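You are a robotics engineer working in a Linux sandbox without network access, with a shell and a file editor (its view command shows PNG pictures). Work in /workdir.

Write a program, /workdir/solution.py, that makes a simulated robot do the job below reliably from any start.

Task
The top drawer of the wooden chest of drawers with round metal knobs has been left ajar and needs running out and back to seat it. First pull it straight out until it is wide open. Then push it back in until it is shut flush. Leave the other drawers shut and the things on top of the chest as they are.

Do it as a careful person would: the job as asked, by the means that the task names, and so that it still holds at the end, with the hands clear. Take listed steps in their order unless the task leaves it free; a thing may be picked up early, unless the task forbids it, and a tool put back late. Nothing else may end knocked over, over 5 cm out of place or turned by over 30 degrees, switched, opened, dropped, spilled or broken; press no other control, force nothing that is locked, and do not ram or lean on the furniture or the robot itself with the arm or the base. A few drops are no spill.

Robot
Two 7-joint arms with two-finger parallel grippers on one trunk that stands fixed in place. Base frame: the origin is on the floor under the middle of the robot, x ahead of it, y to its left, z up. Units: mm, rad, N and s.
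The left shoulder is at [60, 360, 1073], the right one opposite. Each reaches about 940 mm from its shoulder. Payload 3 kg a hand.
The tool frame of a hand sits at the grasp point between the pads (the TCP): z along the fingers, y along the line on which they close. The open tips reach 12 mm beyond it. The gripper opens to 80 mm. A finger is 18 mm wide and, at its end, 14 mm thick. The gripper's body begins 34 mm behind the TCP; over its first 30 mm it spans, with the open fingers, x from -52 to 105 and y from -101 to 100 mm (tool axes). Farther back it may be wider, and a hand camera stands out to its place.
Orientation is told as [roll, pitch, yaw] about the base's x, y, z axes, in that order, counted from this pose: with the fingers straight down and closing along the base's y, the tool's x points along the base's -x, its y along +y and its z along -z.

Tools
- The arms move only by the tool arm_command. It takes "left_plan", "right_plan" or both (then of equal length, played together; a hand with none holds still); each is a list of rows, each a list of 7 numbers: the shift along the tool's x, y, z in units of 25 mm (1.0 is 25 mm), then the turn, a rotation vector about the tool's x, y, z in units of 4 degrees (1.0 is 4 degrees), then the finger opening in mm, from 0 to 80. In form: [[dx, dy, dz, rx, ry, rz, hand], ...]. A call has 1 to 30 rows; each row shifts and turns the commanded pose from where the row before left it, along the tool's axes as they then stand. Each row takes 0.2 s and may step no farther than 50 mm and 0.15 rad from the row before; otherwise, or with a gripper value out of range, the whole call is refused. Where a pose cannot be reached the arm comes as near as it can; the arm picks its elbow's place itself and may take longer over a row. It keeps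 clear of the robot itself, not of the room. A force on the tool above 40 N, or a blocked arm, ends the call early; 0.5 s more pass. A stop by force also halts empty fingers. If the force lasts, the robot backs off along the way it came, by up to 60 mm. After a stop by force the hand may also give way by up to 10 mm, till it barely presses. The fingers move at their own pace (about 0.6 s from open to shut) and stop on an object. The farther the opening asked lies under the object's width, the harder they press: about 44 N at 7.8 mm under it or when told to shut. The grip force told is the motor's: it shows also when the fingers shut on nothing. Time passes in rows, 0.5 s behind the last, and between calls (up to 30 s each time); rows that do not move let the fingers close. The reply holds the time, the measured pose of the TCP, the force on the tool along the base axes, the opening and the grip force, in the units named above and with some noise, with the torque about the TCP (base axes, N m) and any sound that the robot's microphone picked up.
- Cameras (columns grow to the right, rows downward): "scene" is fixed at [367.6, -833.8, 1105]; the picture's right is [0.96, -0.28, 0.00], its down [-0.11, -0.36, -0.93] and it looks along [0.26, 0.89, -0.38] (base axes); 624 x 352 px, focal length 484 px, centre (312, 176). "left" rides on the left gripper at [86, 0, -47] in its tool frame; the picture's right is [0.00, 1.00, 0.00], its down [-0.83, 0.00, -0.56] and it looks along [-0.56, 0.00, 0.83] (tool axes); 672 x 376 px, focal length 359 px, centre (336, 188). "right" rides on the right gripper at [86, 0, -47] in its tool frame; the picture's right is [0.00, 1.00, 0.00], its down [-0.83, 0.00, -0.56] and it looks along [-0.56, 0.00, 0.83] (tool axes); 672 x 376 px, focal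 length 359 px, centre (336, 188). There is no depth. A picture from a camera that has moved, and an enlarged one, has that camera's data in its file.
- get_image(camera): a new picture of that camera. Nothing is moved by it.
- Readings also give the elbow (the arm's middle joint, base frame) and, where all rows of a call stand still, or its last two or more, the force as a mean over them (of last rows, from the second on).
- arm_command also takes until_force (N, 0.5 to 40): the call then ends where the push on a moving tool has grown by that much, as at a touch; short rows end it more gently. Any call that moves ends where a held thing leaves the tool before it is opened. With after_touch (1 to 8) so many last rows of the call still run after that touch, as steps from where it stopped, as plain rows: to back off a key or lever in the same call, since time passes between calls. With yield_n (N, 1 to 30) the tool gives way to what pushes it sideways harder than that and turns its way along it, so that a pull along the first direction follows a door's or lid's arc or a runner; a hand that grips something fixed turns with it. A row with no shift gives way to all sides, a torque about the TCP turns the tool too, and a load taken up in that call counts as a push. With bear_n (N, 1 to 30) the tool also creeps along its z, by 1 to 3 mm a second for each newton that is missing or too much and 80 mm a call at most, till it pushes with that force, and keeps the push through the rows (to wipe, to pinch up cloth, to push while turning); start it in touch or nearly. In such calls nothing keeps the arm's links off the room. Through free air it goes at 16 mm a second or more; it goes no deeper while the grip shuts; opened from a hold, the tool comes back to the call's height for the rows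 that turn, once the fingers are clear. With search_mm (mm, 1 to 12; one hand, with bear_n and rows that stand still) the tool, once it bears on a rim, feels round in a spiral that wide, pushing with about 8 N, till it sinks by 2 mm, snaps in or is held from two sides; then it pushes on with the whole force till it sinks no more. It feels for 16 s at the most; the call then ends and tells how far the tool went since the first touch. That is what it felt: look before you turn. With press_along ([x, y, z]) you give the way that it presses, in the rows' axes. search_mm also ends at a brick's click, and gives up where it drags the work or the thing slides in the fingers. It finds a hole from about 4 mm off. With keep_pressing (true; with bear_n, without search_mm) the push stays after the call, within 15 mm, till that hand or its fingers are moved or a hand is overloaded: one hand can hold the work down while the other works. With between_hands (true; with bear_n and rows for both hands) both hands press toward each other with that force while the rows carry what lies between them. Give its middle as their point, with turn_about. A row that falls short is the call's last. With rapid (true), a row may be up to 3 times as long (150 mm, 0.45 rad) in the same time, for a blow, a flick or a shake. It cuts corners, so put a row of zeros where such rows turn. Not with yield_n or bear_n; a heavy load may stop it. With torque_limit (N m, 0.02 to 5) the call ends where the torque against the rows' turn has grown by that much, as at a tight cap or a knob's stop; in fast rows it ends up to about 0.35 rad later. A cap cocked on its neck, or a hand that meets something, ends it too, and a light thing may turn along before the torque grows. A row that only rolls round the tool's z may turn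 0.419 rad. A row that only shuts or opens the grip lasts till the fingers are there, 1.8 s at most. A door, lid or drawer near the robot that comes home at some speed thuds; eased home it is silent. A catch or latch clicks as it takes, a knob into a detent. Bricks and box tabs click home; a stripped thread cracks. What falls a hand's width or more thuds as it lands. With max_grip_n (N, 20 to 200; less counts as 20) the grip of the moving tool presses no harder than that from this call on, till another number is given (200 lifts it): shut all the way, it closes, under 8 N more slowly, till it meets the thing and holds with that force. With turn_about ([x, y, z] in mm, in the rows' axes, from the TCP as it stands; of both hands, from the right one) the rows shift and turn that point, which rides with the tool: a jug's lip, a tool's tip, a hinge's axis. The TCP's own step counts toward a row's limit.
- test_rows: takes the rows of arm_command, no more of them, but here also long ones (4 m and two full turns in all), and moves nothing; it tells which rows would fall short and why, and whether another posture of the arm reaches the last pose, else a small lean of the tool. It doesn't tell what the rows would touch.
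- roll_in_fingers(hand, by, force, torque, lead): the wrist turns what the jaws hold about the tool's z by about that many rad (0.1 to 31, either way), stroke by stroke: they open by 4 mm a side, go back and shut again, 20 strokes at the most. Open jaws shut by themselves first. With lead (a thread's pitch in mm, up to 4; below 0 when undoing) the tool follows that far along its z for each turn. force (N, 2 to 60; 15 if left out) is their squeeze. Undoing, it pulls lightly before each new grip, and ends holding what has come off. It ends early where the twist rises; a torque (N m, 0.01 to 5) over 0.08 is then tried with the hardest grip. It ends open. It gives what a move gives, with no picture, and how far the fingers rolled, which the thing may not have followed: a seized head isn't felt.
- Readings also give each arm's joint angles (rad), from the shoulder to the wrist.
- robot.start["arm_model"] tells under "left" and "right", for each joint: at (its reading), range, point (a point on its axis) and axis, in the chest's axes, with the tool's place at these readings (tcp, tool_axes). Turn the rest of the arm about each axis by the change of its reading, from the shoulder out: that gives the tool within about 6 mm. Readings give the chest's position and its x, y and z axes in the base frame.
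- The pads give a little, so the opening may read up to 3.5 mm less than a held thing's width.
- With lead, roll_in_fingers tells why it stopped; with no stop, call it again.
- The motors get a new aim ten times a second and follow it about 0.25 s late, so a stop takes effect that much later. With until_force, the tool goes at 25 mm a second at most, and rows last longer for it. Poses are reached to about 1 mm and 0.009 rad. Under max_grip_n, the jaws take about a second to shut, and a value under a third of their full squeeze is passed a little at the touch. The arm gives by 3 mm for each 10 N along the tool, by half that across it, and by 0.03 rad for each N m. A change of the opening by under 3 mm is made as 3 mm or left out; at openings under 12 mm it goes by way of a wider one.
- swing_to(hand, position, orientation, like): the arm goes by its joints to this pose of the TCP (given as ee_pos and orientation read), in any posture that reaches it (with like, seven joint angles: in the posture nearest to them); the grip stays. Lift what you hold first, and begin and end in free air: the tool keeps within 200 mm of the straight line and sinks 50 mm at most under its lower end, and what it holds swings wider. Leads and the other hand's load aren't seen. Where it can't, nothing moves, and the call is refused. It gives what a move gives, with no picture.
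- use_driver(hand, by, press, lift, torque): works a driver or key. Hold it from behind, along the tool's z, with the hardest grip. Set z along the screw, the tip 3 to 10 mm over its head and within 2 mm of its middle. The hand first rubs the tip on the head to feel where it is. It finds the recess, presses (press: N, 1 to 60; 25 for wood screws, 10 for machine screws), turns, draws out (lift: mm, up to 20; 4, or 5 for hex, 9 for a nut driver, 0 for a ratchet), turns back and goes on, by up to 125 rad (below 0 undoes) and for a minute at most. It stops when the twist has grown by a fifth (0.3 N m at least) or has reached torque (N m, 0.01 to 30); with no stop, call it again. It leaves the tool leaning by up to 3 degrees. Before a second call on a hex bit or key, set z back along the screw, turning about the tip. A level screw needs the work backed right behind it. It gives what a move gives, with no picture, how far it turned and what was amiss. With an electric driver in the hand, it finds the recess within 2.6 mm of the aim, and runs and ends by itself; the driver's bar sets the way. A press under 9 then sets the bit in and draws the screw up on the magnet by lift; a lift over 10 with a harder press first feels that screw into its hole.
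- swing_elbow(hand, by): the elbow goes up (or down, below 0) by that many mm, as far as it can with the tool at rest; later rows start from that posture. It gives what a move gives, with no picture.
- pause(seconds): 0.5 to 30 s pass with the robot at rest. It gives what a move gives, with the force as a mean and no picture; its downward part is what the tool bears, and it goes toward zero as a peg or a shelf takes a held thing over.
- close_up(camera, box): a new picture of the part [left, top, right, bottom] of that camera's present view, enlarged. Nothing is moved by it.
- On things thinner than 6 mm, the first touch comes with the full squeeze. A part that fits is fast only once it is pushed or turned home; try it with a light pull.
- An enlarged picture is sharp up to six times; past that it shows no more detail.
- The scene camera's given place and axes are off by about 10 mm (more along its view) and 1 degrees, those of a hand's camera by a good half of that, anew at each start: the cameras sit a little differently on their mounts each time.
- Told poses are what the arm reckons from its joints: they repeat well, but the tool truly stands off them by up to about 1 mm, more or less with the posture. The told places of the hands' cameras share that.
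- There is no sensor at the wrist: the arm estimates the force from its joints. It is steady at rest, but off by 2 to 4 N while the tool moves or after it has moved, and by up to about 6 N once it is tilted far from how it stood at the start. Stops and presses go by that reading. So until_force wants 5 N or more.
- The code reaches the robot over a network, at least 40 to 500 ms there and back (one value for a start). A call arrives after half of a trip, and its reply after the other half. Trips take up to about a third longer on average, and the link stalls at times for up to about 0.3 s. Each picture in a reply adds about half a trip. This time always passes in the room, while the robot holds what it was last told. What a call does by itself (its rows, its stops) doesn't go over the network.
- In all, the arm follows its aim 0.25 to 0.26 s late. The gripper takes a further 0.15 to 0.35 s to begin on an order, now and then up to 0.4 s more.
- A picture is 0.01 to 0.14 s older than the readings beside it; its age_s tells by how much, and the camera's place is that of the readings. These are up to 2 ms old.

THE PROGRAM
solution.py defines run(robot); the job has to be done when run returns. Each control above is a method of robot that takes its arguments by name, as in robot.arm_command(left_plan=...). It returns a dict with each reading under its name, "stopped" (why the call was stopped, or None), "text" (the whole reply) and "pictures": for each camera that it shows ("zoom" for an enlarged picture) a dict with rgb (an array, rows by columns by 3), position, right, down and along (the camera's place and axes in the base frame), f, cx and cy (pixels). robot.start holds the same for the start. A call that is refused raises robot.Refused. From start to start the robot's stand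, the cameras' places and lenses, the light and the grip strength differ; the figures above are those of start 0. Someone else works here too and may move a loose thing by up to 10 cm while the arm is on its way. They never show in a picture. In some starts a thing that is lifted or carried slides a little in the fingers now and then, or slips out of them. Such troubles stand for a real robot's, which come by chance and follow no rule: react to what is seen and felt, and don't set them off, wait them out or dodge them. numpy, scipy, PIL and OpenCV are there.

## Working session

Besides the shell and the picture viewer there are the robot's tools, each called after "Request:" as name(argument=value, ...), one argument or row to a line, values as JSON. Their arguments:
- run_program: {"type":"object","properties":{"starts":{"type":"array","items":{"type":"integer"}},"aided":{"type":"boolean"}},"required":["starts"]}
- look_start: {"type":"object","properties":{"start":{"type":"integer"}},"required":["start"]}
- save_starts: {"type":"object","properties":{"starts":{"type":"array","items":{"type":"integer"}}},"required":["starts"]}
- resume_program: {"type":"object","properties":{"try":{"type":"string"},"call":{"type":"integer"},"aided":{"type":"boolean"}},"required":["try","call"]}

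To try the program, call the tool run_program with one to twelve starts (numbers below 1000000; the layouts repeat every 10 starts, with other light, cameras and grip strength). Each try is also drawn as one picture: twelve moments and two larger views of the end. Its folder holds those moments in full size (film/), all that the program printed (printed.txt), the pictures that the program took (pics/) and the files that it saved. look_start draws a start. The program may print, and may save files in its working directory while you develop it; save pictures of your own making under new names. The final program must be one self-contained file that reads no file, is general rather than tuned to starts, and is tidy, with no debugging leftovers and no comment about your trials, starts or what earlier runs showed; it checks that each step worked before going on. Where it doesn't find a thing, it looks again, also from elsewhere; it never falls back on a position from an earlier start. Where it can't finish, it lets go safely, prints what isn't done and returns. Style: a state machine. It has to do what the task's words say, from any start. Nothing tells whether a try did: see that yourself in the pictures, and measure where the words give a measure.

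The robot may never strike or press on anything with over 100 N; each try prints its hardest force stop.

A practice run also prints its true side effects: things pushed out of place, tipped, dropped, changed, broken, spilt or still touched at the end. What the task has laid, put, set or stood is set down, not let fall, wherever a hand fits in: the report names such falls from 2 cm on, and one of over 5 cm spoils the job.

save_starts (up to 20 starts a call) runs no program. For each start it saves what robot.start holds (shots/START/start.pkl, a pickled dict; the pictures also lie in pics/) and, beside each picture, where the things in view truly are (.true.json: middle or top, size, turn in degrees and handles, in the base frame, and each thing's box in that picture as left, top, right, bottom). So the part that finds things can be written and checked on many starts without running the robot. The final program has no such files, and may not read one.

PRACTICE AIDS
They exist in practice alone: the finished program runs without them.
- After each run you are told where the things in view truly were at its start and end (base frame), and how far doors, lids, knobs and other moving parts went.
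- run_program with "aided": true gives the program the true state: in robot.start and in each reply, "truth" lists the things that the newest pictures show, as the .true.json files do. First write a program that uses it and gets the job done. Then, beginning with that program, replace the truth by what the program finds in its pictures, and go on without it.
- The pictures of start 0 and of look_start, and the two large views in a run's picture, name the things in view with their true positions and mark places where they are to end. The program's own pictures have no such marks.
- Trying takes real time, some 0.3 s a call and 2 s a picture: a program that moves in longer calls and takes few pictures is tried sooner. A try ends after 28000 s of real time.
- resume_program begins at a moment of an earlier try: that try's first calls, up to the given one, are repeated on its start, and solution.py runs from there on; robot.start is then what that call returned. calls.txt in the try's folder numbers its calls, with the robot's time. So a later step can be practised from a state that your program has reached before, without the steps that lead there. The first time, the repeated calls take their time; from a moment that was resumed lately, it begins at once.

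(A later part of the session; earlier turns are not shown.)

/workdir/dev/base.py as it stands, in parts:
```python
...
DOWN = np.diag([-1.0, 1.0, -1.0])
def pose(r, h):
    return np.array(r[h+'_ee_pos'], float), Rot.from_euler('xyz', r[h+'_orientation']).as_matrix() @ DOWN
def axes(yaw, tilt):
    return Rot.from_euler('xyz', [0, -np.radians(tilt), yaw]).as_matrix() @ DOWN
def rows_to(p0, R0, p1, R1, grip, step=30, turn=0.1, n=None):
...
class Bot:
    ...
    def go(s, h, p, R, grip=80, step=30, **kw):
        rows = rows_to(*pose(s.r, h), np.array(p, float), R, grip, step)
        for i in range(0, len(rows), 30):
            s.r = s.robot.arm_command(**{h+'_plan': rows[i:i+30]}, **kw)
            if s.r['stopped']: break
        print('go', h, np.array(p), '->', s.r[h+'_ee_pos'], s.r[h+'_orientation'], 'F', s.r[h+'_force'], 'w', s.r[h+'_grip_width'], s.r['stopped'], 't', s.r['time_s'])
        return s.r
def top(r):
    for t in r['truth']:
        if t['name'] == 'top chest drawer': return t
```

View /workdir/runs/007_start4/film.png

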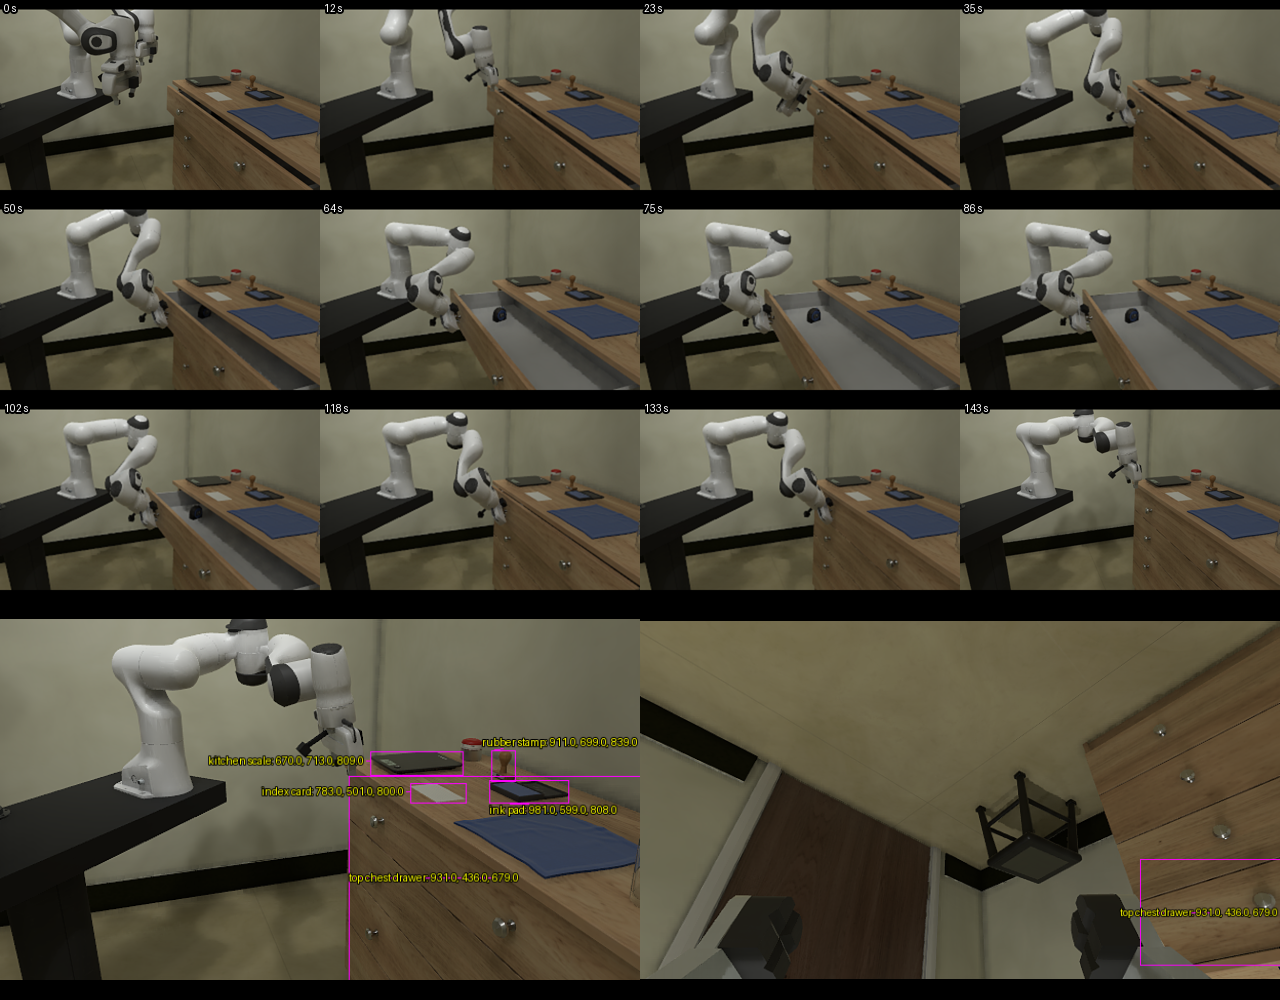

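```bash
cd /workdir; cat dev/base.py > solution.py; cat >> solution.py <<'EOF'
def tool(yaw,tilt,roll=0,lean=0): return (Rot.from_euler('z',yaw)*Rot.from_euler('x',-lean,degrees=True)).as_matrix()@axes(0,tilt)@Rot.from_euler('z',roll,degrees=True).as_matrix()
def both(b, pl, Rl, pr, Rr):
    n = 1
    for h,p,R in (('left',pl,Rl),('right',pr,Rr)):
        n = max(n, len(rows_to(*pose(b.r,h), np.array(p,float), R, 80)))
    z=[[0,0,0,0,0,0,80]]
    b.r = b.robot.arm_command(left_plan=rows_to(*pose(b.r,'left'),np.array(pl,float),Rl,80,n=n)+z, right_plan=rows_to(*pose(b.r,'right'),np.array(pr,float),Rr,80,n=n)+z)
    print('both', b.r['left_ee_pos'], b.r['right_ee_pos'], b.r['stopped'])
def run(robot):
    b = Bot(robot)
    d = top(robot.start)
    ax = np.array(d['axis']); ax/=np.linalg.norm(ax)
    yaw = np.arctan2(-ax[1], -ax[0]); lat=np.array([-np.sin(yaw),np.cos(yaw),0])
    for (x,y,z,t) in ((470,230,960,15),(450,450,950,15)):
        both(b,[x,y,z],tool(0,t),[x,-y,z],tool(0,t))
        robot.get_image(camera='left'); robot.get_image(camera='right')
    cands=[]
    for hh in ['left','right']:
      for kk in d['handles']:
            kk=np.array(kk); sh=np.array([60,360 if hh=='left' else -360,1073]); side=np.sign((kk-sh)@lat)
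            cands.append((abs(abs((kk-sh)@lat)-330)+1000*(np.linalg.norm(kk-sh)>880),hh,kk,side))
    _,h,k,side=min(cands,key=lambda c:c[0]); print('CHOSEN',h,k)
    inward = side*(1 if h=='right' else -1)
    like=[1.5*inward,1.25,-.87*inward,1.95,-.5*inward,.15,1.4*inward]
    R=tool(yaw,15,0,10*side)
    b.r=robot.swing_to(hand=h,position=list(k+ax*150+[0,0,240]),orientation=list(Rot.from_matrix(R@DOWN).as_euler('xyz')),like=like)
    print('SWING',b.r[h+'_joint angles'],b.r[h+'_ee_pos'],b.r[h+'_elbow'],b.r['stopped'],b.r['time_s']); robot.get_image(camera=h)
    for lean,tilt,roll,kt in ((0,10,0,(-30,0,150)),(15,25,-60,(0,0,160)),(30,45,-60,(0,0,140)),(30,45,15,(0,0,140)),(30,45,0,(-70,0,90)),(30,45,0,(-35,0,50))):
        R=tool(yaw,tilt,roll*side,lean*side)
        b.go(h,k-R@np.array(kt),R); robot.pause(seconds=.5); robot.get_image(camera=h); print('    q',b.r[h+'_joint angles'])
    p0,R0=pose(b.r,h)
    print('TEST',robot.test_rows(**{h+'_plan':rows_to(p0,R0,k,R,80,n=1)+rows_to(k,R,k+ax*400,R,80,n=20)+rows_to(k+ax*400,R,k-ax*60,R,80,n=9)})['text'][:200])
    b.go(h,k+ax*40,R); b.go(h,k,R,until_force=8)
    b.r = robot.arm_command(**{h+'_plan':[[0,0,0,0,0,0,0]]}); robot.get_image(camera=h)
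    def show(tag):
        print(tag,'now',top(b.r)['now'],'slip',round(float((pose(b.r,h)[0]-k)@ax-top(b.r)['now']+50),1),'grip',b.r[h+'_gripper_force'],'q',b.r[h+'_joint angles'],[l for l in b.r['text'].split('\n') if l.startswith('heard')])
        return np.array(b.r[h+'_force'])@ax
    f0=show('GRIP'); g=b.r[h+'_gripper_force']
    def slide(v,step,**kw):
        p,Rn=pose(b.r,h); b.go(h,p+v,Rn,grip=0,step=step,**kw); return show('   ')
    f1=slide(ax*14,1.5); f1=slide(ax*20,2.5)
    f2=slide(-ax*24,1.5); f2=slide(-ax*20,2.5)
    slide(-ax*70,2.5,until_force=6)
    p1=pose(b.r,h)[0]; fs=[slide(-ax*6,1.5)]
    for i in range(8):
        fs.append(slide(-ax*2,1))
        if (p1-pose(b.r,h)[0])@ax>3 or b.r['stopped']: break
    b.r = robot.arm_command(**{h+'_plan':[[0,0,0,0,0,0,80]]}); show('OPEN')
    k=k-ax*50
    b.go(h,k+ax*40,R)
    for lean,tilt,roll,kt in ((30,45,0,(-70,0,90)),(0,10,0,(-60,0,170))):
        R=tool(yaw,tilt,roll*side,lean*side)
        b.go(h,k-R@np.array(kt),R); robot.pause(seconds=.5); robot.get_image(camera=h)
    print('.'*1500)
    print('SUMMARY grip',g,'bias %.1f pull %.1f push %.1f'%(f0,f1,f2),'press',np.array(fs))
EOF
sed -i "s/print('.'\*1500)/pass/" solution.py
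# keep the tool's reply short: log to a file
cat >> solution.py <<'EOF'
import builtins
_log=open('log.txt','w')
def print(*a):
    builtins.print(*a,file=_log,flush=True)
    if a and a[0]=='SUMMARY': builtins.print(*a)
EOF
```

```text
(no output)
```

Request:
run_program(
  starts=[20,21,22,24,25,26,27,34],
  aided=true,
)

```text
start 20: the program ran to its end; ended at 67 s after 49 calls; force stops 0; side effects: none; picture: runs/008_start20/film.png
truly, at the start (base frame, mm): top chest drawer middle [867.0, -300.0, 679.0], slid to 50.0 (shut 0.0, open 343.0); kitchen scale tare button middle [842.0, 25.0, 819.0], slid to -0.0 (shut 0.0, open 2.0); kitchen scale middle [928.0, 80.0, 809.0], turned -90.0 degrees; index card middle [858.0, -150.0, 800.0], turned -90.0 degrees
truly, at the end (base frame, mm): top chest drawer middle [917.0, -300.0, 679.0], slid to 0.0 (shut 0.0, open 343.0); kitchen scale tare button middle [842.0, 25.0, 819.0], slid to -0.0 (shut 0.0, open 2.0); index card middle [858.0, -150.0, 800.0], turned -90.0 degrees; kitchen scale middle [928.0, 80.0, 809.0], turned -90.0 degrees; tape measure middle [977.0, -50.0, 686.0], turned 20.0 degrees; ink pad middle [1068.0, -220.0, 808.0], turned -90.0 degrees; rubber stamp middle [1088.0, -100.0, 839.0], turned -90.0 degrees
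truly, parts that move: top chest drawer slides from 0 (shut) to 343 (open) mm: 50 at the start, 0 to 77.7 on the way, 0 at the end; kitchen scale tare button slides from 0 (shut) to 2 (open) mm: -0 at the start, -0 to -0 on the way, -0 at the end; second chest drawer slides from 0 (shut) to 343 (open) mm: 0 at the start, 0 to 0 on the way, 0 at the end

start 21: the program ran to its end; ended at 60 s after 49 calls; force stops 1, the hardest at 40 N; side effects: none; picture: runs/008_start21/film.png
truly, at the start (base frame, mm): top chest drawer middle [817.0, -200.0, 679.0], slid to 50.0 (shut 0.0, open 343.0); index card middle [808.0, -50.0, 800.0], turned -90.0 degrees; microfibre cloth middle [865.0, -367.0, 803.0], its own corners [[732.0, -240.0, 803.0], [737.0, -490.0, 803.0], [989.0, -488.0, 803.0], [985.0, -239.0, 804.0]], 100% lying open; kitchen scale tare button middle [792.0, 125.0, 819.0], slid to -0.0 (shut 0.0, open 2.0); kitchen scale middle [878.0, 180.0, 809.0], turned -90.0 degrees; ink pad middle [1018.0, -120.0, 808.0], turned -90.0 degrees; second chest drawer middle [866.0, -200.0, 514.0], slid to 0.0 (shut 0.0, open 343.0); tape measure middle [877.0, 50.0, 686.0], turned 20.0 degrees
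truly, at the end (base frame, mm): top chest drawer middle [867.0, -200.0, 679.0], slid to 0.0 (shut 0.0, open 343.0); kitchen scale tare button middle [792.0, 125.0, 819.0], slid to -0.0 (shut 0.0, open 2.0); index card middle [808.0, -50.0, 800.0], turned -90.0 degrees; kitchen scale middle [878.0, 180.0, 809.0], turned -90.0 degrees; ink pad middle [1018.0, -120.0, 808.0], turned -90.0 degrees; tumbler middle [838.0, -600.0, 846.0], turned 0.0 degrees; rubber stamp middle [1038.0, 0.0, 839.0], turned -90.0 degrees; microfibre cloth middle [865.0, -367.0, 803.0], its own corners [[732.0, -240.0, 803.0], [737.0, -490.0, 803.0], [989.0, -488.0, 803.0], [985.0, -239.0, 804.0]], 100% lying open
truly, parts that move: top chest drawer slides from 0 (shut) to 343 (open) mm: 50 at the start, 0 to 79.1 on the way, 0 at the end; kitchen scale tare button slides from 0 (shut) to 2 (open) mm: -0 at the start, -0 to -0 on the way, -0 at the end; second chest drawer slides from 0 (shut) to 343 (open) mm: 0 at the start, 0 to 0 on the way, 0 at the end

start 22: the program ran to its end; ended at 66 s after 47 calls; force stops 0; side effects: none; picture: runs/008_start22/film.png
truly, at the start (base frame, mm): top chest drawer middle [867.0, -350.0, 679.0], slid to 50.0 (shut 0.0, open 343.0); index card middle [858.0, -200.0, 800.0], turned -90.0 degrees; kitchen scale middle [928.0, 30.0, 809.0], turned -90.0 degrees; microfibre cloth middle [915.0, -517.0, 803.0], its own corners [[782.0, -390.0, 803.0], [787.0, -640.0, 803.0], [1039.0, -638.0, 803.0], [1035.0, -389.0, 804.0]], 100% lying open
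truly, at the end (base frame, mm): top chest drawer middle [885.0, -350.0, 679.0], slid to 31.7 (shut 0.0, open 343.0); index card middle [858.0, -200.0, 800.0], turned -90.0 degrees; kitchen scale middle [928.0, 30.0, 809.0], turned -90.0 degrees; tape measure middle [945.0, -100.0, 686.0], turned 20.0 degrees; ink pad middle [1068.0, -270.0, 808.0], turned -90.0 degrees; rubber stamp middle [1088.0, -150.0, 839.0], turned -90.0 degrees
truly, parts that move: top chest drawer slides from 0 (shut) to 343 (open) mm: 50 at the start, 31.7 to 78.9 on the way, 31.7 at the end; kitchen scale tare button slides from 0 (shut) to 2 (open) mm: -0 at the start, -0 to -0 on the way, -0 at the end; second chest drawer slides from 0 (shut) to 343 (open) mm: 0 at the start, 0 to 0 on the way, 0 at the end

start 24: the program ran to its end; ended at 65 s after 50 calls; force stops 1, the hardest at 40 N; side effects: none; picture: runs/008_start24/film.png
truly, at the start (base frame, mm): top chest drawer middle [896.0, 401.0, 679.0], slid to 50.0 (shut 0.0, open 343.0); kitchen scale middle [670.0, 713.0, 809.0], turned -45.0 degrees; index card middle [784.0, 500.0, 800.0], turned -45.0 degrees; tape measure middle [762.0, 620.0, 686.0], turned 65.0 degrees
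truly, at the end (base frame, mm): top chest drawer middle [931.0, 436.0, 679.0], slid to 0.0 (shut 0.0, open 343.0); index card middle [784.0, 500.0, 800.0], turned -45.0 degrees; kitchen scale middle [670.0, 713.0, 809.0], turned -45.0 degrees; ink pad middle [981.0, 599.0, 808.0], turned -45.0 degrees; rubber stamp middle [911.0, 698.0, 839.0], turned -45.0 degrees
truly, parts that move: top chest drawer slides from 0 (shut) to 343 (open) mm: 50 at the start, 0 to 77.4 on the way, 0 at the end; kitchen scale tare button slides from 0 (shut) to 2 (open) mm: -0 at the start, -0 to -0 on the way, -0 at the end; second chest drawer slides from 0 (shut) to 343 (open) mm: 0 at the start, 0 to 0 on the way, 0 at the end; dial turns from 0 (shut) to 355 (open) degrees: 0 at the start, 0 to 0 on the way, 0 at the end

start 25: the program ran to its end; ended at 78 s after 47 calls; force stops 1, the hardest at 40 N; side effects: none; picture: runs/008_start25/film.png
truly, at the start (base frame, mm): top chest drawer middle [867.0, -350.0, 679.0], slid to 50.0 (shut 0.0, open 343.0); kitchen scale middle [928.0, 30.0, 809.0], turned -90.0 degrees; index card middle [858.0, -200.0, 800.0], turned -90.0 degrees; microfibre cloth middle [915.0, -517.0, 803.0], its own corners [[782.0, -390.0, 803.0], [787.0, -640.0, 803.0], [1039.0, -638.0, 803.0], [1035.0, -389.0, 804.0]], 100% lying open; tape measure middle [927.0, -100.0, 686.0], turned 20.0 degrees
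truly, at the end (base frame, mm): top chest drawer middle [917.0, -350.0, 679.0], slid to 0.0 (shut 0.0, open 343.0); index card middle [858.0, -200.0, 800.0], turned -90.0 degrees; kitchen scale middle [928.0, 30.0, 809.0], turned -90.0 degrees; tape measure middle [977.0, -100.0, 686.0], turned 20.0 degrees; ink pad middle [1068.0, -270.0, 808.0], turned -90.0 degrees; rubber stamp middle [1088.0, -150.0, 839.0], turned -90.0 degrees
truly, parts that move: top chest drawer slides from 0 (shut) to 343 (open) mm: 50 at the start, 0 to 78.5 on the way, 0 at the end; kitchen scale tare button slides from 0 (shut) to 2 (open) mm: -0 at the start, -0 to -0 on the way, -0 at the end; second chest drawer slides from 0 (shut) to 343 (open) mm: 0 at the start, 0 to 0 on the way, 0 at the end; dial turns from 0 (shut) to 355 (open) degrees: 0 at the start, 0 to 0 on the way, 0 at the end

start 26: the program ran to its end; ended at 61 s after 47 calls; force stops 0; side effects: none; picture: runs/008_start26/film.png
truly, at the start (base frame, mm): top chest drawer middle [867.0, -300.0, 679.0], slid to 50.0 (shut 0.0, open 343.0); index card middle [858.0, -150.0, 800.0], turned -90.0 degrees; microfibre cloth middle [915.0, -467.0, 803.0], its own corners [[782.0, -340.0, 803.0], [787.0, -590.0, 803.0], [1039.0, -588.0, 803.0], [1035.0, -339.0, 804.0]], 100% lying open; kitchen scale middle [928.0, 80.0, 809.0], turned -90.0 degrees; tape measure middle [927.0, -50.0, 686.0], turned 20.0 degrees
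truly, at the end (base frame, mm): top chest drawer middle [917.0, -300.0, 679.0], slid to 0.0 (shut 0.0, open 343.0); kitchen scale tare button middle [842.0, 25.0, 819.0], slid to -0.0 (shut 0.0, open 2.0); index card middle [858.0, -150.0, 800.0], turned -90.0 degrees; kitchen scale middle [928.0, 80.0, 809.0], turned -90.0 degrees; tape measure middle [977.0, -50.0, 686.0], turned 20.0 degrees; ink pad middle [1068.0, -220.0, 808.0], turned -90.0 degrees; rubber stamp middle [1088.0, -100.0, 839.0], turned -90.0 degrees
truly, parts that move: top chest drawer slides from 0 (shut) to 343 (open) mm: 50 at the start, 0 to 78.8 on the way, 0 at the end; kitchen scale tare button slides from 0 (shut) to 2 (open) mm: -0 at the start, -0 to -0 on the way, -0 at the end; second chest drawer slides from 0 (shut) to 343 (open) mm: 0 at the start, 0 to 0 on the way, 0 at the end; dial turns from 0 (shut) to 355 (open) degrees: 0 at the start, 0 to 0 on the way, 0 at the end

start 27: the program ran to its end; ended at 61 s after 48 calls; force stops 0; side effects: none; picture: runs/008_start27/film.png
truly, at the start (base frame, mm): top chest drawer middle [817.0, -200.0, 679.0], slid to 50.0 (shut 0.0, open 343.0); index card middle [808.0, -50.0, 800.0], turned -90.0 degrees; microfibre cloth middle [865.0, -367.0, 803.0], its own corners [[732.0, -240.0, 803.0], [737.0, -490.0, 803.0], [989.0, -488.0, 803.0], [985.0, -239.0, 804.0]], 100% lying open; ink pad middle [1018.0, -120.0, 808.0], turned -90.0 degrees; kitchen scale middle [878.0, 180.0, 809.0], turned -90.0 degrees; tape measure middle [877.0, 50.0, 686.0], turned 20.0 degrees
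truly, at the end (base frame, mm): top chest drawer middle [867.0, -200.0, 679.0], slid to 0.0 (shut 0.0, open 343.0); index card middle [808.0, -50.0, 800.0], turned -90.0 degrees; kitchen scale middle [878.0, 180.0, 809.0], turned -90.0 degrees; tumbler middle [838.0, -600.0, 846.0], turned 0.0 degrees; ink pad middle [1018.0, -120.0, 808.0], turned -90.0 degrees; rubber stamp middle [1038.0, 0.0, 839.0], turned -90.0 degrees; microfibre cloth middle [865.0, -367.0, 803.0], its own corners [[732.0, -240.0, 803.0], [737.0, -490.0, 803.0], [989.0, -488.0, 803.0], [985.0, -239.0, 804.0]], 100% lying open
truly, parts that move: top chest drawer slides from 0 (shut) to 343 (open) mm: 50 at the start, 0 to 78.4 on the way, 0 at the end; kitchen scale tare button slides from 0 (shut) to 2 (open) mm: -0 at the start, -0 to -0 on the way, -0 at the end; second chest drawer slides from 0 (shut) to 343 (open) mm: 0 at the start, 0 to 0 on the way, 0 at the end; dial turns from 0 (shut) to 355 (open) degrees: 0 at the start, 0 to 0 on the way, 0 at the end

start 34: the program ran to its end; ended at 79 s after 50 calls; force stops 1, the hardest at 41 N; side effects: none; picture: runs/008_start34/film.png
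truly, at the start (base frame, mm): top chest drawer middle [896.0, 401.0, 679.0], slid to 50.0 (shut 0.0, open 343.0); kitchen scale middle [670.0, 713.0, 809.0], turned -45.0 degrees; index card middle [784.0, 500.0, 800.0], turned -45.0 degrees; tape measure middle [762.0, 620.0, 686.0], turned 65.0 degrees
truly, at the end (base frame, mm): top chest drawer middle [931.0, 436.0, 679.0], slid to 0.0 (shut 0.0, open 343.0); index card middle [784.0, 500.0, 800.0], turned -45.0 degrees; kitchen scale middle [670.0, 713.0, 809.0], turned -45.0 degrees; ink pad middle [981.0, 599.0, 808.0], turned -45.0 degrees; rubber stamp middle [911.0, 698.0, 839.0], turned -45.0 degrees
truly, parts that move: top chest drawer slides from 0 (shut) to 343 (open) mm: 50 at the start, -0 to 78 on the way, 0 at the end; kitchen scale tare button slides from 0 (shut) to 2 (open) mm: -0 at the start, -0 to -0 on the way, -0 at the end; second chest drawer slides from 0 (shut) to 343 (open) mm: 0 at the start, 0 to 0 on the way, 0 at the end; dial turns from 0 (shut) to 355 (open) degrees: 0 at the start, 0 to 0 on the way, 0 at the end
```

```bash
cd /workdir; ls runs/008_start24; grep -E "SWING|TEST|^    q|GRIP" runs/008_start24/log.txt runs/008_start22/log.txt runs/008_start21/log.txt -h | cut -c1-200
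```

```text
calls.txt
film
film.png
log.txt
pics
printed.txt
solution.py
SWING [2.164, 0.291, -2.037, 2.642, -0.096, 0.602, 0.955] [489.9, 353.2, 938.5] [90.1, 273.1, 1385.8] None 10.8
    q [2.033, -0.469, -2.224, 2.396, -1.044, 0.531, 1.452]
    q [2.286, -0.527, -2.234, 2.292, -1.344, 0.913, 0.742]
    q [2.525, -0.785, -2.265, 2.264, -1.728, 1.421, 0.977]
    q [2.128, -1.468, -1.855, 2.307, -2.204, 2.047, 2.068]
    q [2.128, -1.449, -2.051, 2.342, -2.281, 1.948, 1.925]
    q [2.086, -1.421, -2.065, 2.26, -2.314, 1.841, 1.84]
TEST left hand would fall short: row 14, 15, 16, 17, 18, 19, 20, 21, 22, 23, 24 (row 14: joint 2, 7 at its end (1 is at the shoulder); short by 21.0 mm and 0.0 rad; another posture of the arm reaches 
GRIP now 50.0 slip 0.1 grip 41.4 q [2.059, -1.424, -2.091, 2.143, -2.37, 1.733, 1.747] []
SWING [1.71, 0.387, -1.161, 2.299, 0.119, 0.559, 0.482] [546.6, -96.7, 938.2] [113.9, -201.1, 1353.1] None 9.9
    q [1.03, 0.651, -0.593, 1.977, 0.546, 0.515, 0.098]
    q [1.264, 0.738, -0.738, 2.028, -0.01, 0.335, -0.382]
    q [1.672, 1.197, -1.005, 2.101, -0.072, 0.136, -0.058]
    q [1.761, 1.342, -1.021, 2.073, 0.555, 0.175, 0.759]
    q [1.689, 1.428, -0.897, 2.101, 0.485, 0.016, 0.653]
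    q [1.543, 1.457, -0.913, 1.946, 0.447, 0.04, 0.616]
TEST every row is in reach
GRIP now 50.0 slip 0.8 grip 44.1 q [1.391, 1.532, -0.937, 1.747, 0.415, 0.079, 0.607] []
SWING [1.847, 0.305, -1.175, 2.342, -0.031, 0.588, 0.702] [496.3, 53.1, 937.8] [99.1, 219.0, 1365.1] None 8.5
    q [1.134, 0.585, -0.579, 2.075, 0.469, 0.459, 0.243]
    q [1.379, 0.691, -0.74, 2.073, -0.117, 0.379, -0.195]
    q [1.766, 1.117, -0.984, 2.11, -0.243, 0.253, 0.126]
    q [1.89, 1.304, -1.035, 2.108, 0.36, 0.258, 1.005]
    q [1.824, 1.377, -0.911, 2.145, 0.286, 0.103, 0.89]
    q [1.682, 1.412, -0.923, 2.012, 0.26, 0.113, 0.852]
TEST left hand would fall short: row 19, 20, 21, 22 (row 19: the arm would meet the robot's body; short by 9.0 mm and 0.0 rad; another posture of the arm reaches the last pose)
GRIP now 50.0 slip 0.6 grip 36.0 q [1.52, 1.47, -0.93, 1.833, 0.236, 0.131, 0.819] []
```

```bash
cd /workdir; ls; ls runs dev; grep SUMMARY runs/008_*/log.txt; cat dev/base.py; cat solution.py
```

```text
dev
pics
runs
shots
solution.py
start0
dev:
base.py
cov.py
ik.py
mont.py

runs:
002_start4
003_start1
004_start1
005_start1
006_start0
006_start2
006_start4
006_start7
007_start1
007_start2
007_start3
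007_start4
008_start20
008_start21
008_start22
008_start24
008_start25
008_start26
008_start27
008_start34
runs/008_start20/log.txt:SUMMARY grip 39.9 bias -0.8 pull -18.2 push 16.0 press [17.9 24.9 29.2 32.1 31.7]
runs/008_start21/log.txt:SUMMARY grip 36.0 bias -3.2 pull -18.0 push 12.8 press [15.7 21.9 27.5 27.5 -2.8]
runs/008_start22/log.txt:SUMMARY grip 44.1 bias 2.8 pull -12.8 push 14.2 press [16.1 17.1 16.6]
runs/008_start24/log.txt:SUMMARY grip 41.4 bias 1.9 pull -13.2 push 16.7 press [16.9  21.5  27.15 31.96 34.44  4.17]
runs/008_start25/log.txt:SUMMARY grip 24.0 bias -0.7 pull -17.7 push 18.2 press [17.8 20.3 -0.2]
runs/008_start26/log.txt:SUMMARY grip 30.1 bias 0.6 pull -18.1 push 18.2 press [22.3 25.  25.8]
runs/008_start27/log.txt:SUMMARY grip 28.3 bias 0.1 pull -17.9 push 20.9 press [20.4 27.3 29.5 28.6]
runs/008_start34/log.txt:SUMMARY grip 39.3 bias 2.5 pull -12.4 push 15.7 press [15.7  21.43 27.01 32.6  35.36  4.53]
import numpy as np, cv2, pickle
from scipy.spatial.transform import Rotation as Rot
np.set_printoptions(precision=2, suppress=True, linewidth=200)
DOWN = np.diag([-1.0, 1.0, -1.0])
def pose(r, h):
    return np.array(r[h+'_ee_pos'], float), Rot.from_euler('xyz', r[h+'_orientation']).as_matrix() @ DOWN
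def axes(yaw, tilt):
    return Rot.from_euler('xyz', [0, -np.radians(tilt), yaw]).as_matrix() @ DOWN
def rows_to(p0, R0, p1, R1, grip, step=30, turn=0.1, n=None):
    rv = Rot.from_matrix(R0.T @ R1).as_rotvec()
    if n is None:
        n = int(max(1, np.ceil(np.linalg.norm(p1-p0)/step), np.ceil(np.linalg.norm(rv)/turn)))
    rows = []
    for i in range(n):
        R = R0 @ Rot.from_rotvec(rv*i/n).as_matrix()
        rows.append([*map(float, R.T @ (p1-p0)/n/25), *map(float, np.degrees(rv/n)/4), grip])
    return rows
class Bot:
    def __init__(s, robot): s.robot = robot; s.r = robot.start
    def go(s, h, p, R, grip=80, step=30, **kw):
        rows = rows_to(*pose(s.r, h), np.array(p, float), R, grip, step)
        for i in range(0, len(rows), 30):
            s.r = s.robot.arm_command(**{h+'_plan': rows[i:i+30]}, **kw)
            if s.r['stopped']: break
        print('go', h, np.array(p), '->', s.r[h+'_ee_pos'], s.r[h+'_orientation'], 'F', s.r[h+'_force'], 'w', s.r[h+'_grip_width'], s.r['stopped'], 't', s.r['time_s'])
        return s.r
def top(r):
    for t in r['truth']:
        if t['name'] == 'top chest drawer': return t
import numpy as np, cv2, pickle
from scipy.spatial.transform import Rotation as Rot
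np.set_printoptions(precision=2, suppress=True, linewidth=200)
DOWN = np.diag([-1.0, 1.0, -1.0])
def pose(r, h):
    return np.array(r[h+'_ee_pos'], float), Rot.from_euler('xyz', r[h+'_orientation']).as_matrix() @ DOWN
def axes(yaw, tilt):
    return Rot.from_euler('xyz', [0, -np.radians(tilt), yaw]).as_matrix() @ DOWN
def rows_to(p0, R0, p1, R1, grip, step=30, turn=0.1, n=None):
    rv = Rot.from_matrix(R0.T @ R1).as_rotvec()
    if n is None:
        n = int(max(1, np.ceil(np.linalg.norm(p1-p0)/step), np.ceil(np.linalg.norm(rv)/turn)))
    rows = []
    for i in range(n):
        R = R0 @ Rot.from_rotvec(rv*i/n).as_matrix()
        rows.append([*map(float, R.T @ (p1-p0)/n/25), *map(float, np.degrees(rv/n)/4), grip])
    return rows
class Bot:
    def __init__(s, robot): s.robot = robot; s.r = robot.start
    def go(s, h, p, R, grip=80, step=30, **kw):
        rows = rows_to(*pose(s.r, h), np.array(p, float), R, grip, step)
        for i in range(0, len(rows), 30):
            s.r = s.robot.arm_command(**{h+'_plan': rows[i:i+30]}, **kw)
            if s.r['stopped']: break
        print('go', h, np.array(p), '->', s.r[h+'_ee_pos'], s.r[h+'_orientation'], 'F', s.r[h+'_force'], 'w', s.r[h+'_grip_width'], s.r['stopped'], 't', s.r['time_s'])
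        return s.r
def top(r):
    for t in r['truth']:
        if t['name'] == 'top chest drawer': return t
def tool(yaw,tilt,roll=0,lean=0): return (Rot.from_euler('z',yaw)*Rot.from_euler('x',-lean,degrees=True)).as_matrix()@axes(0,tilt)@Rot.from_euler('z',roll,degrees=True).as_matrix()
def both(b, pl, Rl, pr, Rr):
    n = 1
    for h,p,R in (('left',pl,Rl),('right',pr,Rr)):
        n = max(n, len(rows_to(*pose(b.r,h), np.array(p,float), R, 80)))
    z=[[0,0,0,0,0,0,80]]
    b.r = b.robot.arm_command(left_plan=rows_to(*pose(b.r,'left'),np.array(pl,float),Rl,80,n=n)+z, right_plan=rows_to(*pose(b.r,'right'),np.array(pr,float),Rr,80,n=n)+z)
    print('both', b.r['left_ee_pos'], b.r['right_ee_pos'], b.r['stopped'])
def run(robot):
    b = Bot(robot)
    d = top(robot.start)
    ax = np.array(d['axis']); ax/=np.linalg.norm(ax)
    yaw = np.arctan2(-ax[1], -ax[0]); lat=np.array([-np.sin(yaw),np.cos(yaw),0])
    for (x,y,z,t) in ((470,230,960,15),(450,450,950,15)):
        both(b,[x,y,z],tool(0,t),[x,-y,z],tool(0,t))
        robot.get_image(camera='left'); robot.get_image(camera='right')
    cands=[]
    for hh in ['left','right']:
      for kk in d['handles']:
            kk=np.array(kk); sh=np.array([60,360 if hh=='left' else -360,1073]); side=np.sign((kk-sh)@lat)
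            cands.append((abs(abs((kk-sh)@lat)-330)+1000*(np.linalg.norm(kk-sh)>880),hh,kk,side))
    _,h,k,side=min(cands,key=lambda c:c[0]); print('CHOSEN',h,k)
    inward = side*(1 if h=='right' else -1)
    like=[1.5*inward,1.25,-.87*inward,1.95,-.5*inward,.15,1.4*inward]
    R=tool(yaw,15,0,10*side)
    b.r=robot.swing_to(hand=h,position=list(k+ax*150+[0,0,240]),orientation=list(Rot.from_matrix(R@DOWN).as_euler('xyz')),like=like)
    print('SWING',b.r[h+'_joint angles'],b.r[h+'_ee_pos'],b.r[h+'_elbow'],b.r['stopped'],b.r['time_s']); robot.get_image(camera=h)
    for lean,tilt,roll,kt in ((0,10,0,(-30,0,150)),(15,25,-60,(0,0,160)),(30,45,-60,(0,0,140)),(30,45,15,(0,0,140)),(30,45,0,(-70,0,90)),(30,45,0,(-35,0,50))):
        R=tool(yaw,tilt,roll*side,lean*side)
        b.go(h,k-R@np.array(kt),R); robot.pause(seconds=.5); robot.get_image(camera=h); print('    q',b.r[h+'_joint angles'])
    p0,R0=pose(b.r,h)
    print('TEST',robot.test_rows(**{h+'_plan':rows_to(p0,R0,k,R,80,n=1)+rows_to(k,R,k+ax*400,R,80,n=20)+rows_to(k+ax*400,R,k-ax*60,R,80,n=9)})['text'][:200])
    b.go(h,k+ax*40,R); b.go(h,k,R,until_force=8)
    b.r = robot.arm_command(**{h+'_plan':[[0,0,0,0,0,0,0]]}); robot.get_image(camera=h)
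    def show(tag):
        print(tag,'now',top(b.r)['now'],'slip',round(float((pose(b.r,h)[0]-k)@ax-top(b.r)['now']+50),1),'grip',b.r[h+'_gripper_force'],'q',b.r[h+'_joint angles'],[l for l in b.r['text'].split('\n') if l.startswith('heard')])
        return np.array(b.r[h+'_force'])@ax
    f0=show('GRIP'); g=b.r[h+'_gripper_force']
    def slide(v,step,**kw):
        p,Rn=pose(b.r,h); b.go(h,p+v,Rn,grip=0,step=step,**kw); return show('   ')
    f1=slide(ax*14,1.5); f1=slide(ax*20,2.5)
    f2=slide(-ax*24,1.5); f2=slide(-ax*20,2.5)
    slide(-ax*70,2.5,until_force=6)
    p1=pose(b.r,h)[0]; fs=[slide(-ax*6,1.5)]
    for i in range(8):
        fs.append(slide(-ax*2,1))
        if (p1-pose(b.r,h)[0])@ax>3 or b.r['stopped']: break
    b.r = robot.arm_command(**{h+'_plan':[[0,0,0,0,0,0,80]]}); show('OPEN')
    k=k-ax*50
    b.go(h,k+ax*40,R)
    for lean,tilt,roll,kt in ((30,45,0,(-70,0,90)),(0,10,0,(-60,0,170))):
        R=tool(yaw,tilt,roll*side,lean*side)
        b.go(h,k-R@np.array(kt),R); robot.pause(seconds=.5); robot.get_image(camera=h)
    pass
    print('SUMMARY grip',g,'bias %.1f pull %.1f push %.1f'%(f0,f1,f2),'press',np.array(fs))
import builtins
_log=open('log.txt','w')
def print(*a):
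    builtins.print(*a,file=_log,flush=True)
    if a and a[0]=='SUMMARY': builtins.print(*a)
```

```bash
cd /workdir; cat dev/ik.py; cat dev/cov.py; cat dev/mont.py; ls runs/008_start22 runs/008_start22/pics; cat runs/008_start22/pics/*_right.json | head -50
```

```text
import numpy as np, pickle
from scipy.spatial.transform import Rotation as Rot
from scipy.optimize import minimize
np.set_printoptions(precision=2, suppress=True, linewidth=200)
S=pickle.load(open('/workdir/shots/0/start.pkl','rb'))
DOWN=np.diag([-1.,1,-1])
def fk(h,q):
    m=S['arm_model'][h]; R=np.eye(3); t=np.zeros(3); pts=[]
    for i in range(7):
        p=np.array(m['point'][i]); pts.append(R@p+t+[0,0,1073])
        Ri=Rot.from_rotvec(np.array(m['axis'][i])*(q[i]-m['at'][i])).as_matrix()
        t=R@(p-Ri@p)+t; R=R@Ri
    return R@np.array(m['tcp'])+t+[0,0,1073], R@np.array(m['tool_axes']).T, pts
def best(h,p,R,q0):
    rng=np.array(S['arm_model'][h]['range'])
    def eq(x):
        pp,RR,_=fk(h,x[:7]); return np.r_[(pp-p)/300,Rot.from_matrix(RR@R.T).as_rotvec()]
    r=minimize(lambda x:-x[7],np.r_[q0,0],constraints=[{'type':'eq','fun':eq},{'type':'ineq','fun':lambda x:np.r_[x[:7]-rng[:,0]-x[7],rng[:,1]-x[:7]-x[7]]}],method='SLSQP',options={'maxiter':60})
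    return r.x[:7], (r.x[7] if np.abs(eq(r.x)).max()<1e-3 else -9)
if __name__=='__main__':
  for name,h,k,yaw in [('A','right',(696,-47),0),('A','left',(696,-47),0),('A','right',(696,-553),0),('C','right',(696,-97),0),('C','left',(696,-97),0),('C','right',(696,-603),0),('B','left',(646,53),0),('B','right',(646,53),0),('B','right',(646,-453),0),('D','left',(596,459),45)]:
    n=-np.array([np.cos(np.radians(yaw)),np.sin(np.radians(yaw)),0])
    for tilt,phi in ((45,0),(40,0),(45,30),(45,-30)):
        R=Rot.from_rotvec(n*np.radians(phi)).as_matrix()@Rot.from_euler('xyz',[0,-tilt,yaw],degrees=True).as_matrix()@DOWN
        q=np.array([1.2,1.2,-.6,2,0,-.3,.8]); 
        if k[1]<-400: q=np.array([-1.2,1.2,.6,2,0,-.3,-.8])
        ms=[]
        for s in (-50,50,150,220,293):
            q,m=best(h,np.r_[k,698]+n*s,R,q); ms.append(m)
        print(name,h,k,tilt,phi,np.array(ms),q)
import numpy as np
from scipy.spatial.transform import Rotation as Rot
from scipy.optimize import least_squares
DOWN=np.diag([-1.,1,-1])
CR=np.array([[0,1,0],[-.827,0,-.563],[-.563,0,.827]]).T; CP=np.array([86,0,-47.])
def tool(yaw,tilt,roll): return Rot.from_euler('xyz',[0,-tilt,yaw],degrees=True).as_matrix()@DOWN@Rot.from_euler('z',roll,degrees=True).as_matrix()
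def view(yaw,tilt,roll,kt):
    R=tool(yaw,tilt,roll); return -R@np.array(kt,float),R
def sim(views,second=True,N=200):
    rng=np.random.default_rng(0); E=[]
    K=np.array([[0,0,0],[50,0,-164.]])[:2 if second else 1]
    for _ in range(N):
        t=rng.normal(0,5,3); w=rng.normal(0,.008,3)
        obs=[]
        for p,R in views:
            pe=p+rng.normal(0,.4,3); Re=Rot.from_rotvec(rng.normal(0,.001,3)).as_matrix()@R
            Rc=Re@CR; pc=pe+Re@CP+Rc@t; Rc=Rc@Rot.from_rotvec(w).as_matrix()
            for i,k in enumerate(K):
                q=Rc.T@(k+rng.normal(0,.4,3)-pc); uv=359*q[:2]/q[2]
                if abs(uv[0])<310 and -165<uv[1]<165: obs.append((i,p+R@CP,R@CR,uv,q[2]*(1+rng.normal(0,.015))/17))
        def res(x):
            r=[x[:3]/5,x[3:6]/.008]; Rw=Rot.from_rotvec(x[3:6]).as_matrix()
            for i,pc,Rc,uv,s in obs:
                q=Rw.T@(Rc.T@(x[7+3*i:10+3*i]-pc)-x[:3]); r.append((q[:2]-uv/359*q[2])/.6); r.append([(q[2]/x[6]/s-1)/.015])
            return np.concatenate(r)
        x=least_squares(res,np.r_[np.zeros(6),17,K.ravel()]).x
        E.append(x[7:10])
    return np.std(E,0).round(2),len(obs)
def lv(phi,tilt,roll,kt):
    R=Rot.from_euler('x',-phi,degrees=True).as_matrix()@tool(0,tilt,roll); return -R@np.array(kt,float),R
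F=[lv(0,10,0,(-30,0,150)),lv(30,45,-60,(0,0,140)),lv(30,45,0,(-70,0,90)),lv(30,45,0,(-35,0,50))]
G=[lv(0,10,0,(-30,0,150)),lv(15,25,-60,(0,0,160)),lv(30,45,-60,(0,0,140)),lv(30,45,15,(0,0,140)),lv(30,45,0,(-70,0,90)),lv(30,45,0,(-35,0,50))]
H=[lv(0,10,0,(-30,0,150)),lv(30,25,-60,(0,0,160)),lv(45,50,-45,(-20,0,130)),lv(30,45,0,(-70,0,90)),lv(30,45,0,(-35,0,50))]
I=[lv(0,10,0,(-30,0,150)),lv(45,50,-60,(0,0,140)),lv(30,45,0,(-70,0,90)),lv(30,45,0,(-35,0,50))]
for n,v in zip('FGHI',(F,G,H,I)): print(n,sim(v,N=100),sim(v,False,N=100))
import sys
from PIL import Image, ImageDraw
out, cols, files = sys.argv[1], int(sys.argv[2]), sys.argv[3:]
ims=[Image.open(f).convert('RGB') for f in files]
w=max(i.width for i in ims); h=max(i.height for i in ims)
M=Image.new('RGB',(w*cols,h*((len(ims)+cols-1)//cols)))
for n,(i,f) in enumerate(zip(ims,files)):
    ImageDraw.Draw(i).text((3,3),'/'.join(f.split('/')[-3:]),fill=(255,255,0))
    M.paste(i,(w*(n%cols),h*(n//cols)))
M.save(out)
runs/008_start22:
calls.txt
film
film.png
log.txt
pics
printed.txt
solution.py

runs/008_start22/pics:
000_left.json
000_left.png
000_right.json
000_right.png
000_scene.json
000_scene.png
002_left.json
002_left.png
003_right.json
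003_right.png
006_left.json
006_left.png
007_right.json
007_right.png
009_right.json
009_right.png
013_right.json
013_right.png
017_right.json
017_right.png
020_right.json
020_right.png
024_right.json
024_right.png
027_right.json
027_right.png
031_right.json
031_right.png
037_right.json
037_right.png
054_right.json
054_right.png
058_right.json
058_right.png
{"position": [481.1, -361.3, 970.6], "right": [-0.002, 1.0, -0.0023], "down": [0.8266, 0.0029, 0.5627], "along": [0.5627, -0.0009, -0.8266], "f": 359.1, "cx": 336.0, "cy": 188.0, "age_s": 0.018}{"position": [373.7, -230.1, 983.0], "right": [0.0014, 1.0, -0.0026], "down": [0.6545, 0.001, 0.756], "along": [0.756, -0.0027, -0.6545], "f": 359.1, "cx": 336.0, "cy": 188.0, "age_s": 0.019}{"position": [354.2, -450.7, 972.8], "right": [-0.0023, 1.0, 0.0007], "down": [0.6539, 0.0009, 0.7566], "along": [0.7566, 0.0022, -0.6539], "f": 359.1, "cx": 336.0, "cy": 188.0, "age_s": 0.031}{"position": [449.9, -93.1, 960.9], "right": [-0.0016, 0.9839, -0.1783], "down": [0.6519, 0.1362, 0.746], "along": [0.7584, -0.1151, -0.6416], "f": 359.1, "cx": 336.0, "cy": 188.0, "age_s": 0.033}{"position": [545.4, -97.5, 871.4], "right": [0.0, 1.0, 0.0015], "down": [0.7195, -0.0012, 0.6946], "along": [0.6945, 0.0011, -0.7195], "f": 359.1, "cx": 336.0, "cy": 188.0, "age_s": 0.035}{"position": [569.3, -125.9, 881.6], "right": [-0.786, 0.3851, -0.4837], "down": [0.1344, 0.87, 0.4744], "along": [0.6035, 0.3079, -0.7356], "f": 359.1, "cx": 336.0, "cy": 188.0, "age_s": 0.024}{"position": [531.6, -110.0, 822.4], "right": [-0.6096, 0.1288, -0.7822], "down": [-0.103, 0.9654, 0.2393], "along": [0.786, 0.2264, -0.5753], "f": 359.1, "cx": 336.0, "cy": 188.0, "age_s": 0.015}{"position": [503.1, -41.2, 751.1], "right": [0.1747, 0.9284, -0.3278], "down": [0.1698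, 0.2995, 0.9389], "along": [0.9699, -0.2197, -0.1054], "f": 359.1, "cx": 336.0, "cy": 188.0, "age_s": 0.042}{"position": [487.4, -104.2, 685.6], "right": [0.0024, 0.8646, -0.5026], "down": [0.1827, 0.4938, 0.8502], "along": [0.9832, -0.0939, -0.1567], "f": 359.1, "cx": 336.0, "cy": 188.0, "age_s": 0.026}{"position": [541.1, -106.2, 683.6], "right": [-0.0023, 0.8662, -0.4996], "down": [0.1889, 0.491, 0.8504], "along": [0.982, -0.0924, -0.1647], "f": 359.1, "cx": 336.0, "cy": 188.0, "age_s": 0.013}{"position": [600.0, -111.1, 673.7], "right": [0.0003, 0.8643, -0.5031], "down": [0.1827, 0.4946, 0.8498], "along": [0.9832, -0.0921, -0.1577], "f": 359.1, "cx": 336.0, "cy": 188.0, "age_s": 0.041}{"position": [537.0, -104.7, 686.5], "right": [-0.0029, 0.8687, -0.4954], "down": [0.1885, 0.487, 0.8528], "along": [0.9821, -0.0909, -0.1652], "f": 359.1, "cx": 336.0, "cy": 188.0, "age_s": 0.045}{"position": [565.2, -97.5, 886.9], "right": [-0.0042, 1.0, -0.0065], "down": [0.7219, 0.0075, 0.692], "along": [0.692, -0.0019, -0.7219], "f": 359.1, "cx": 336.0, "cy": 188.0, "age_s": 0.034}
```

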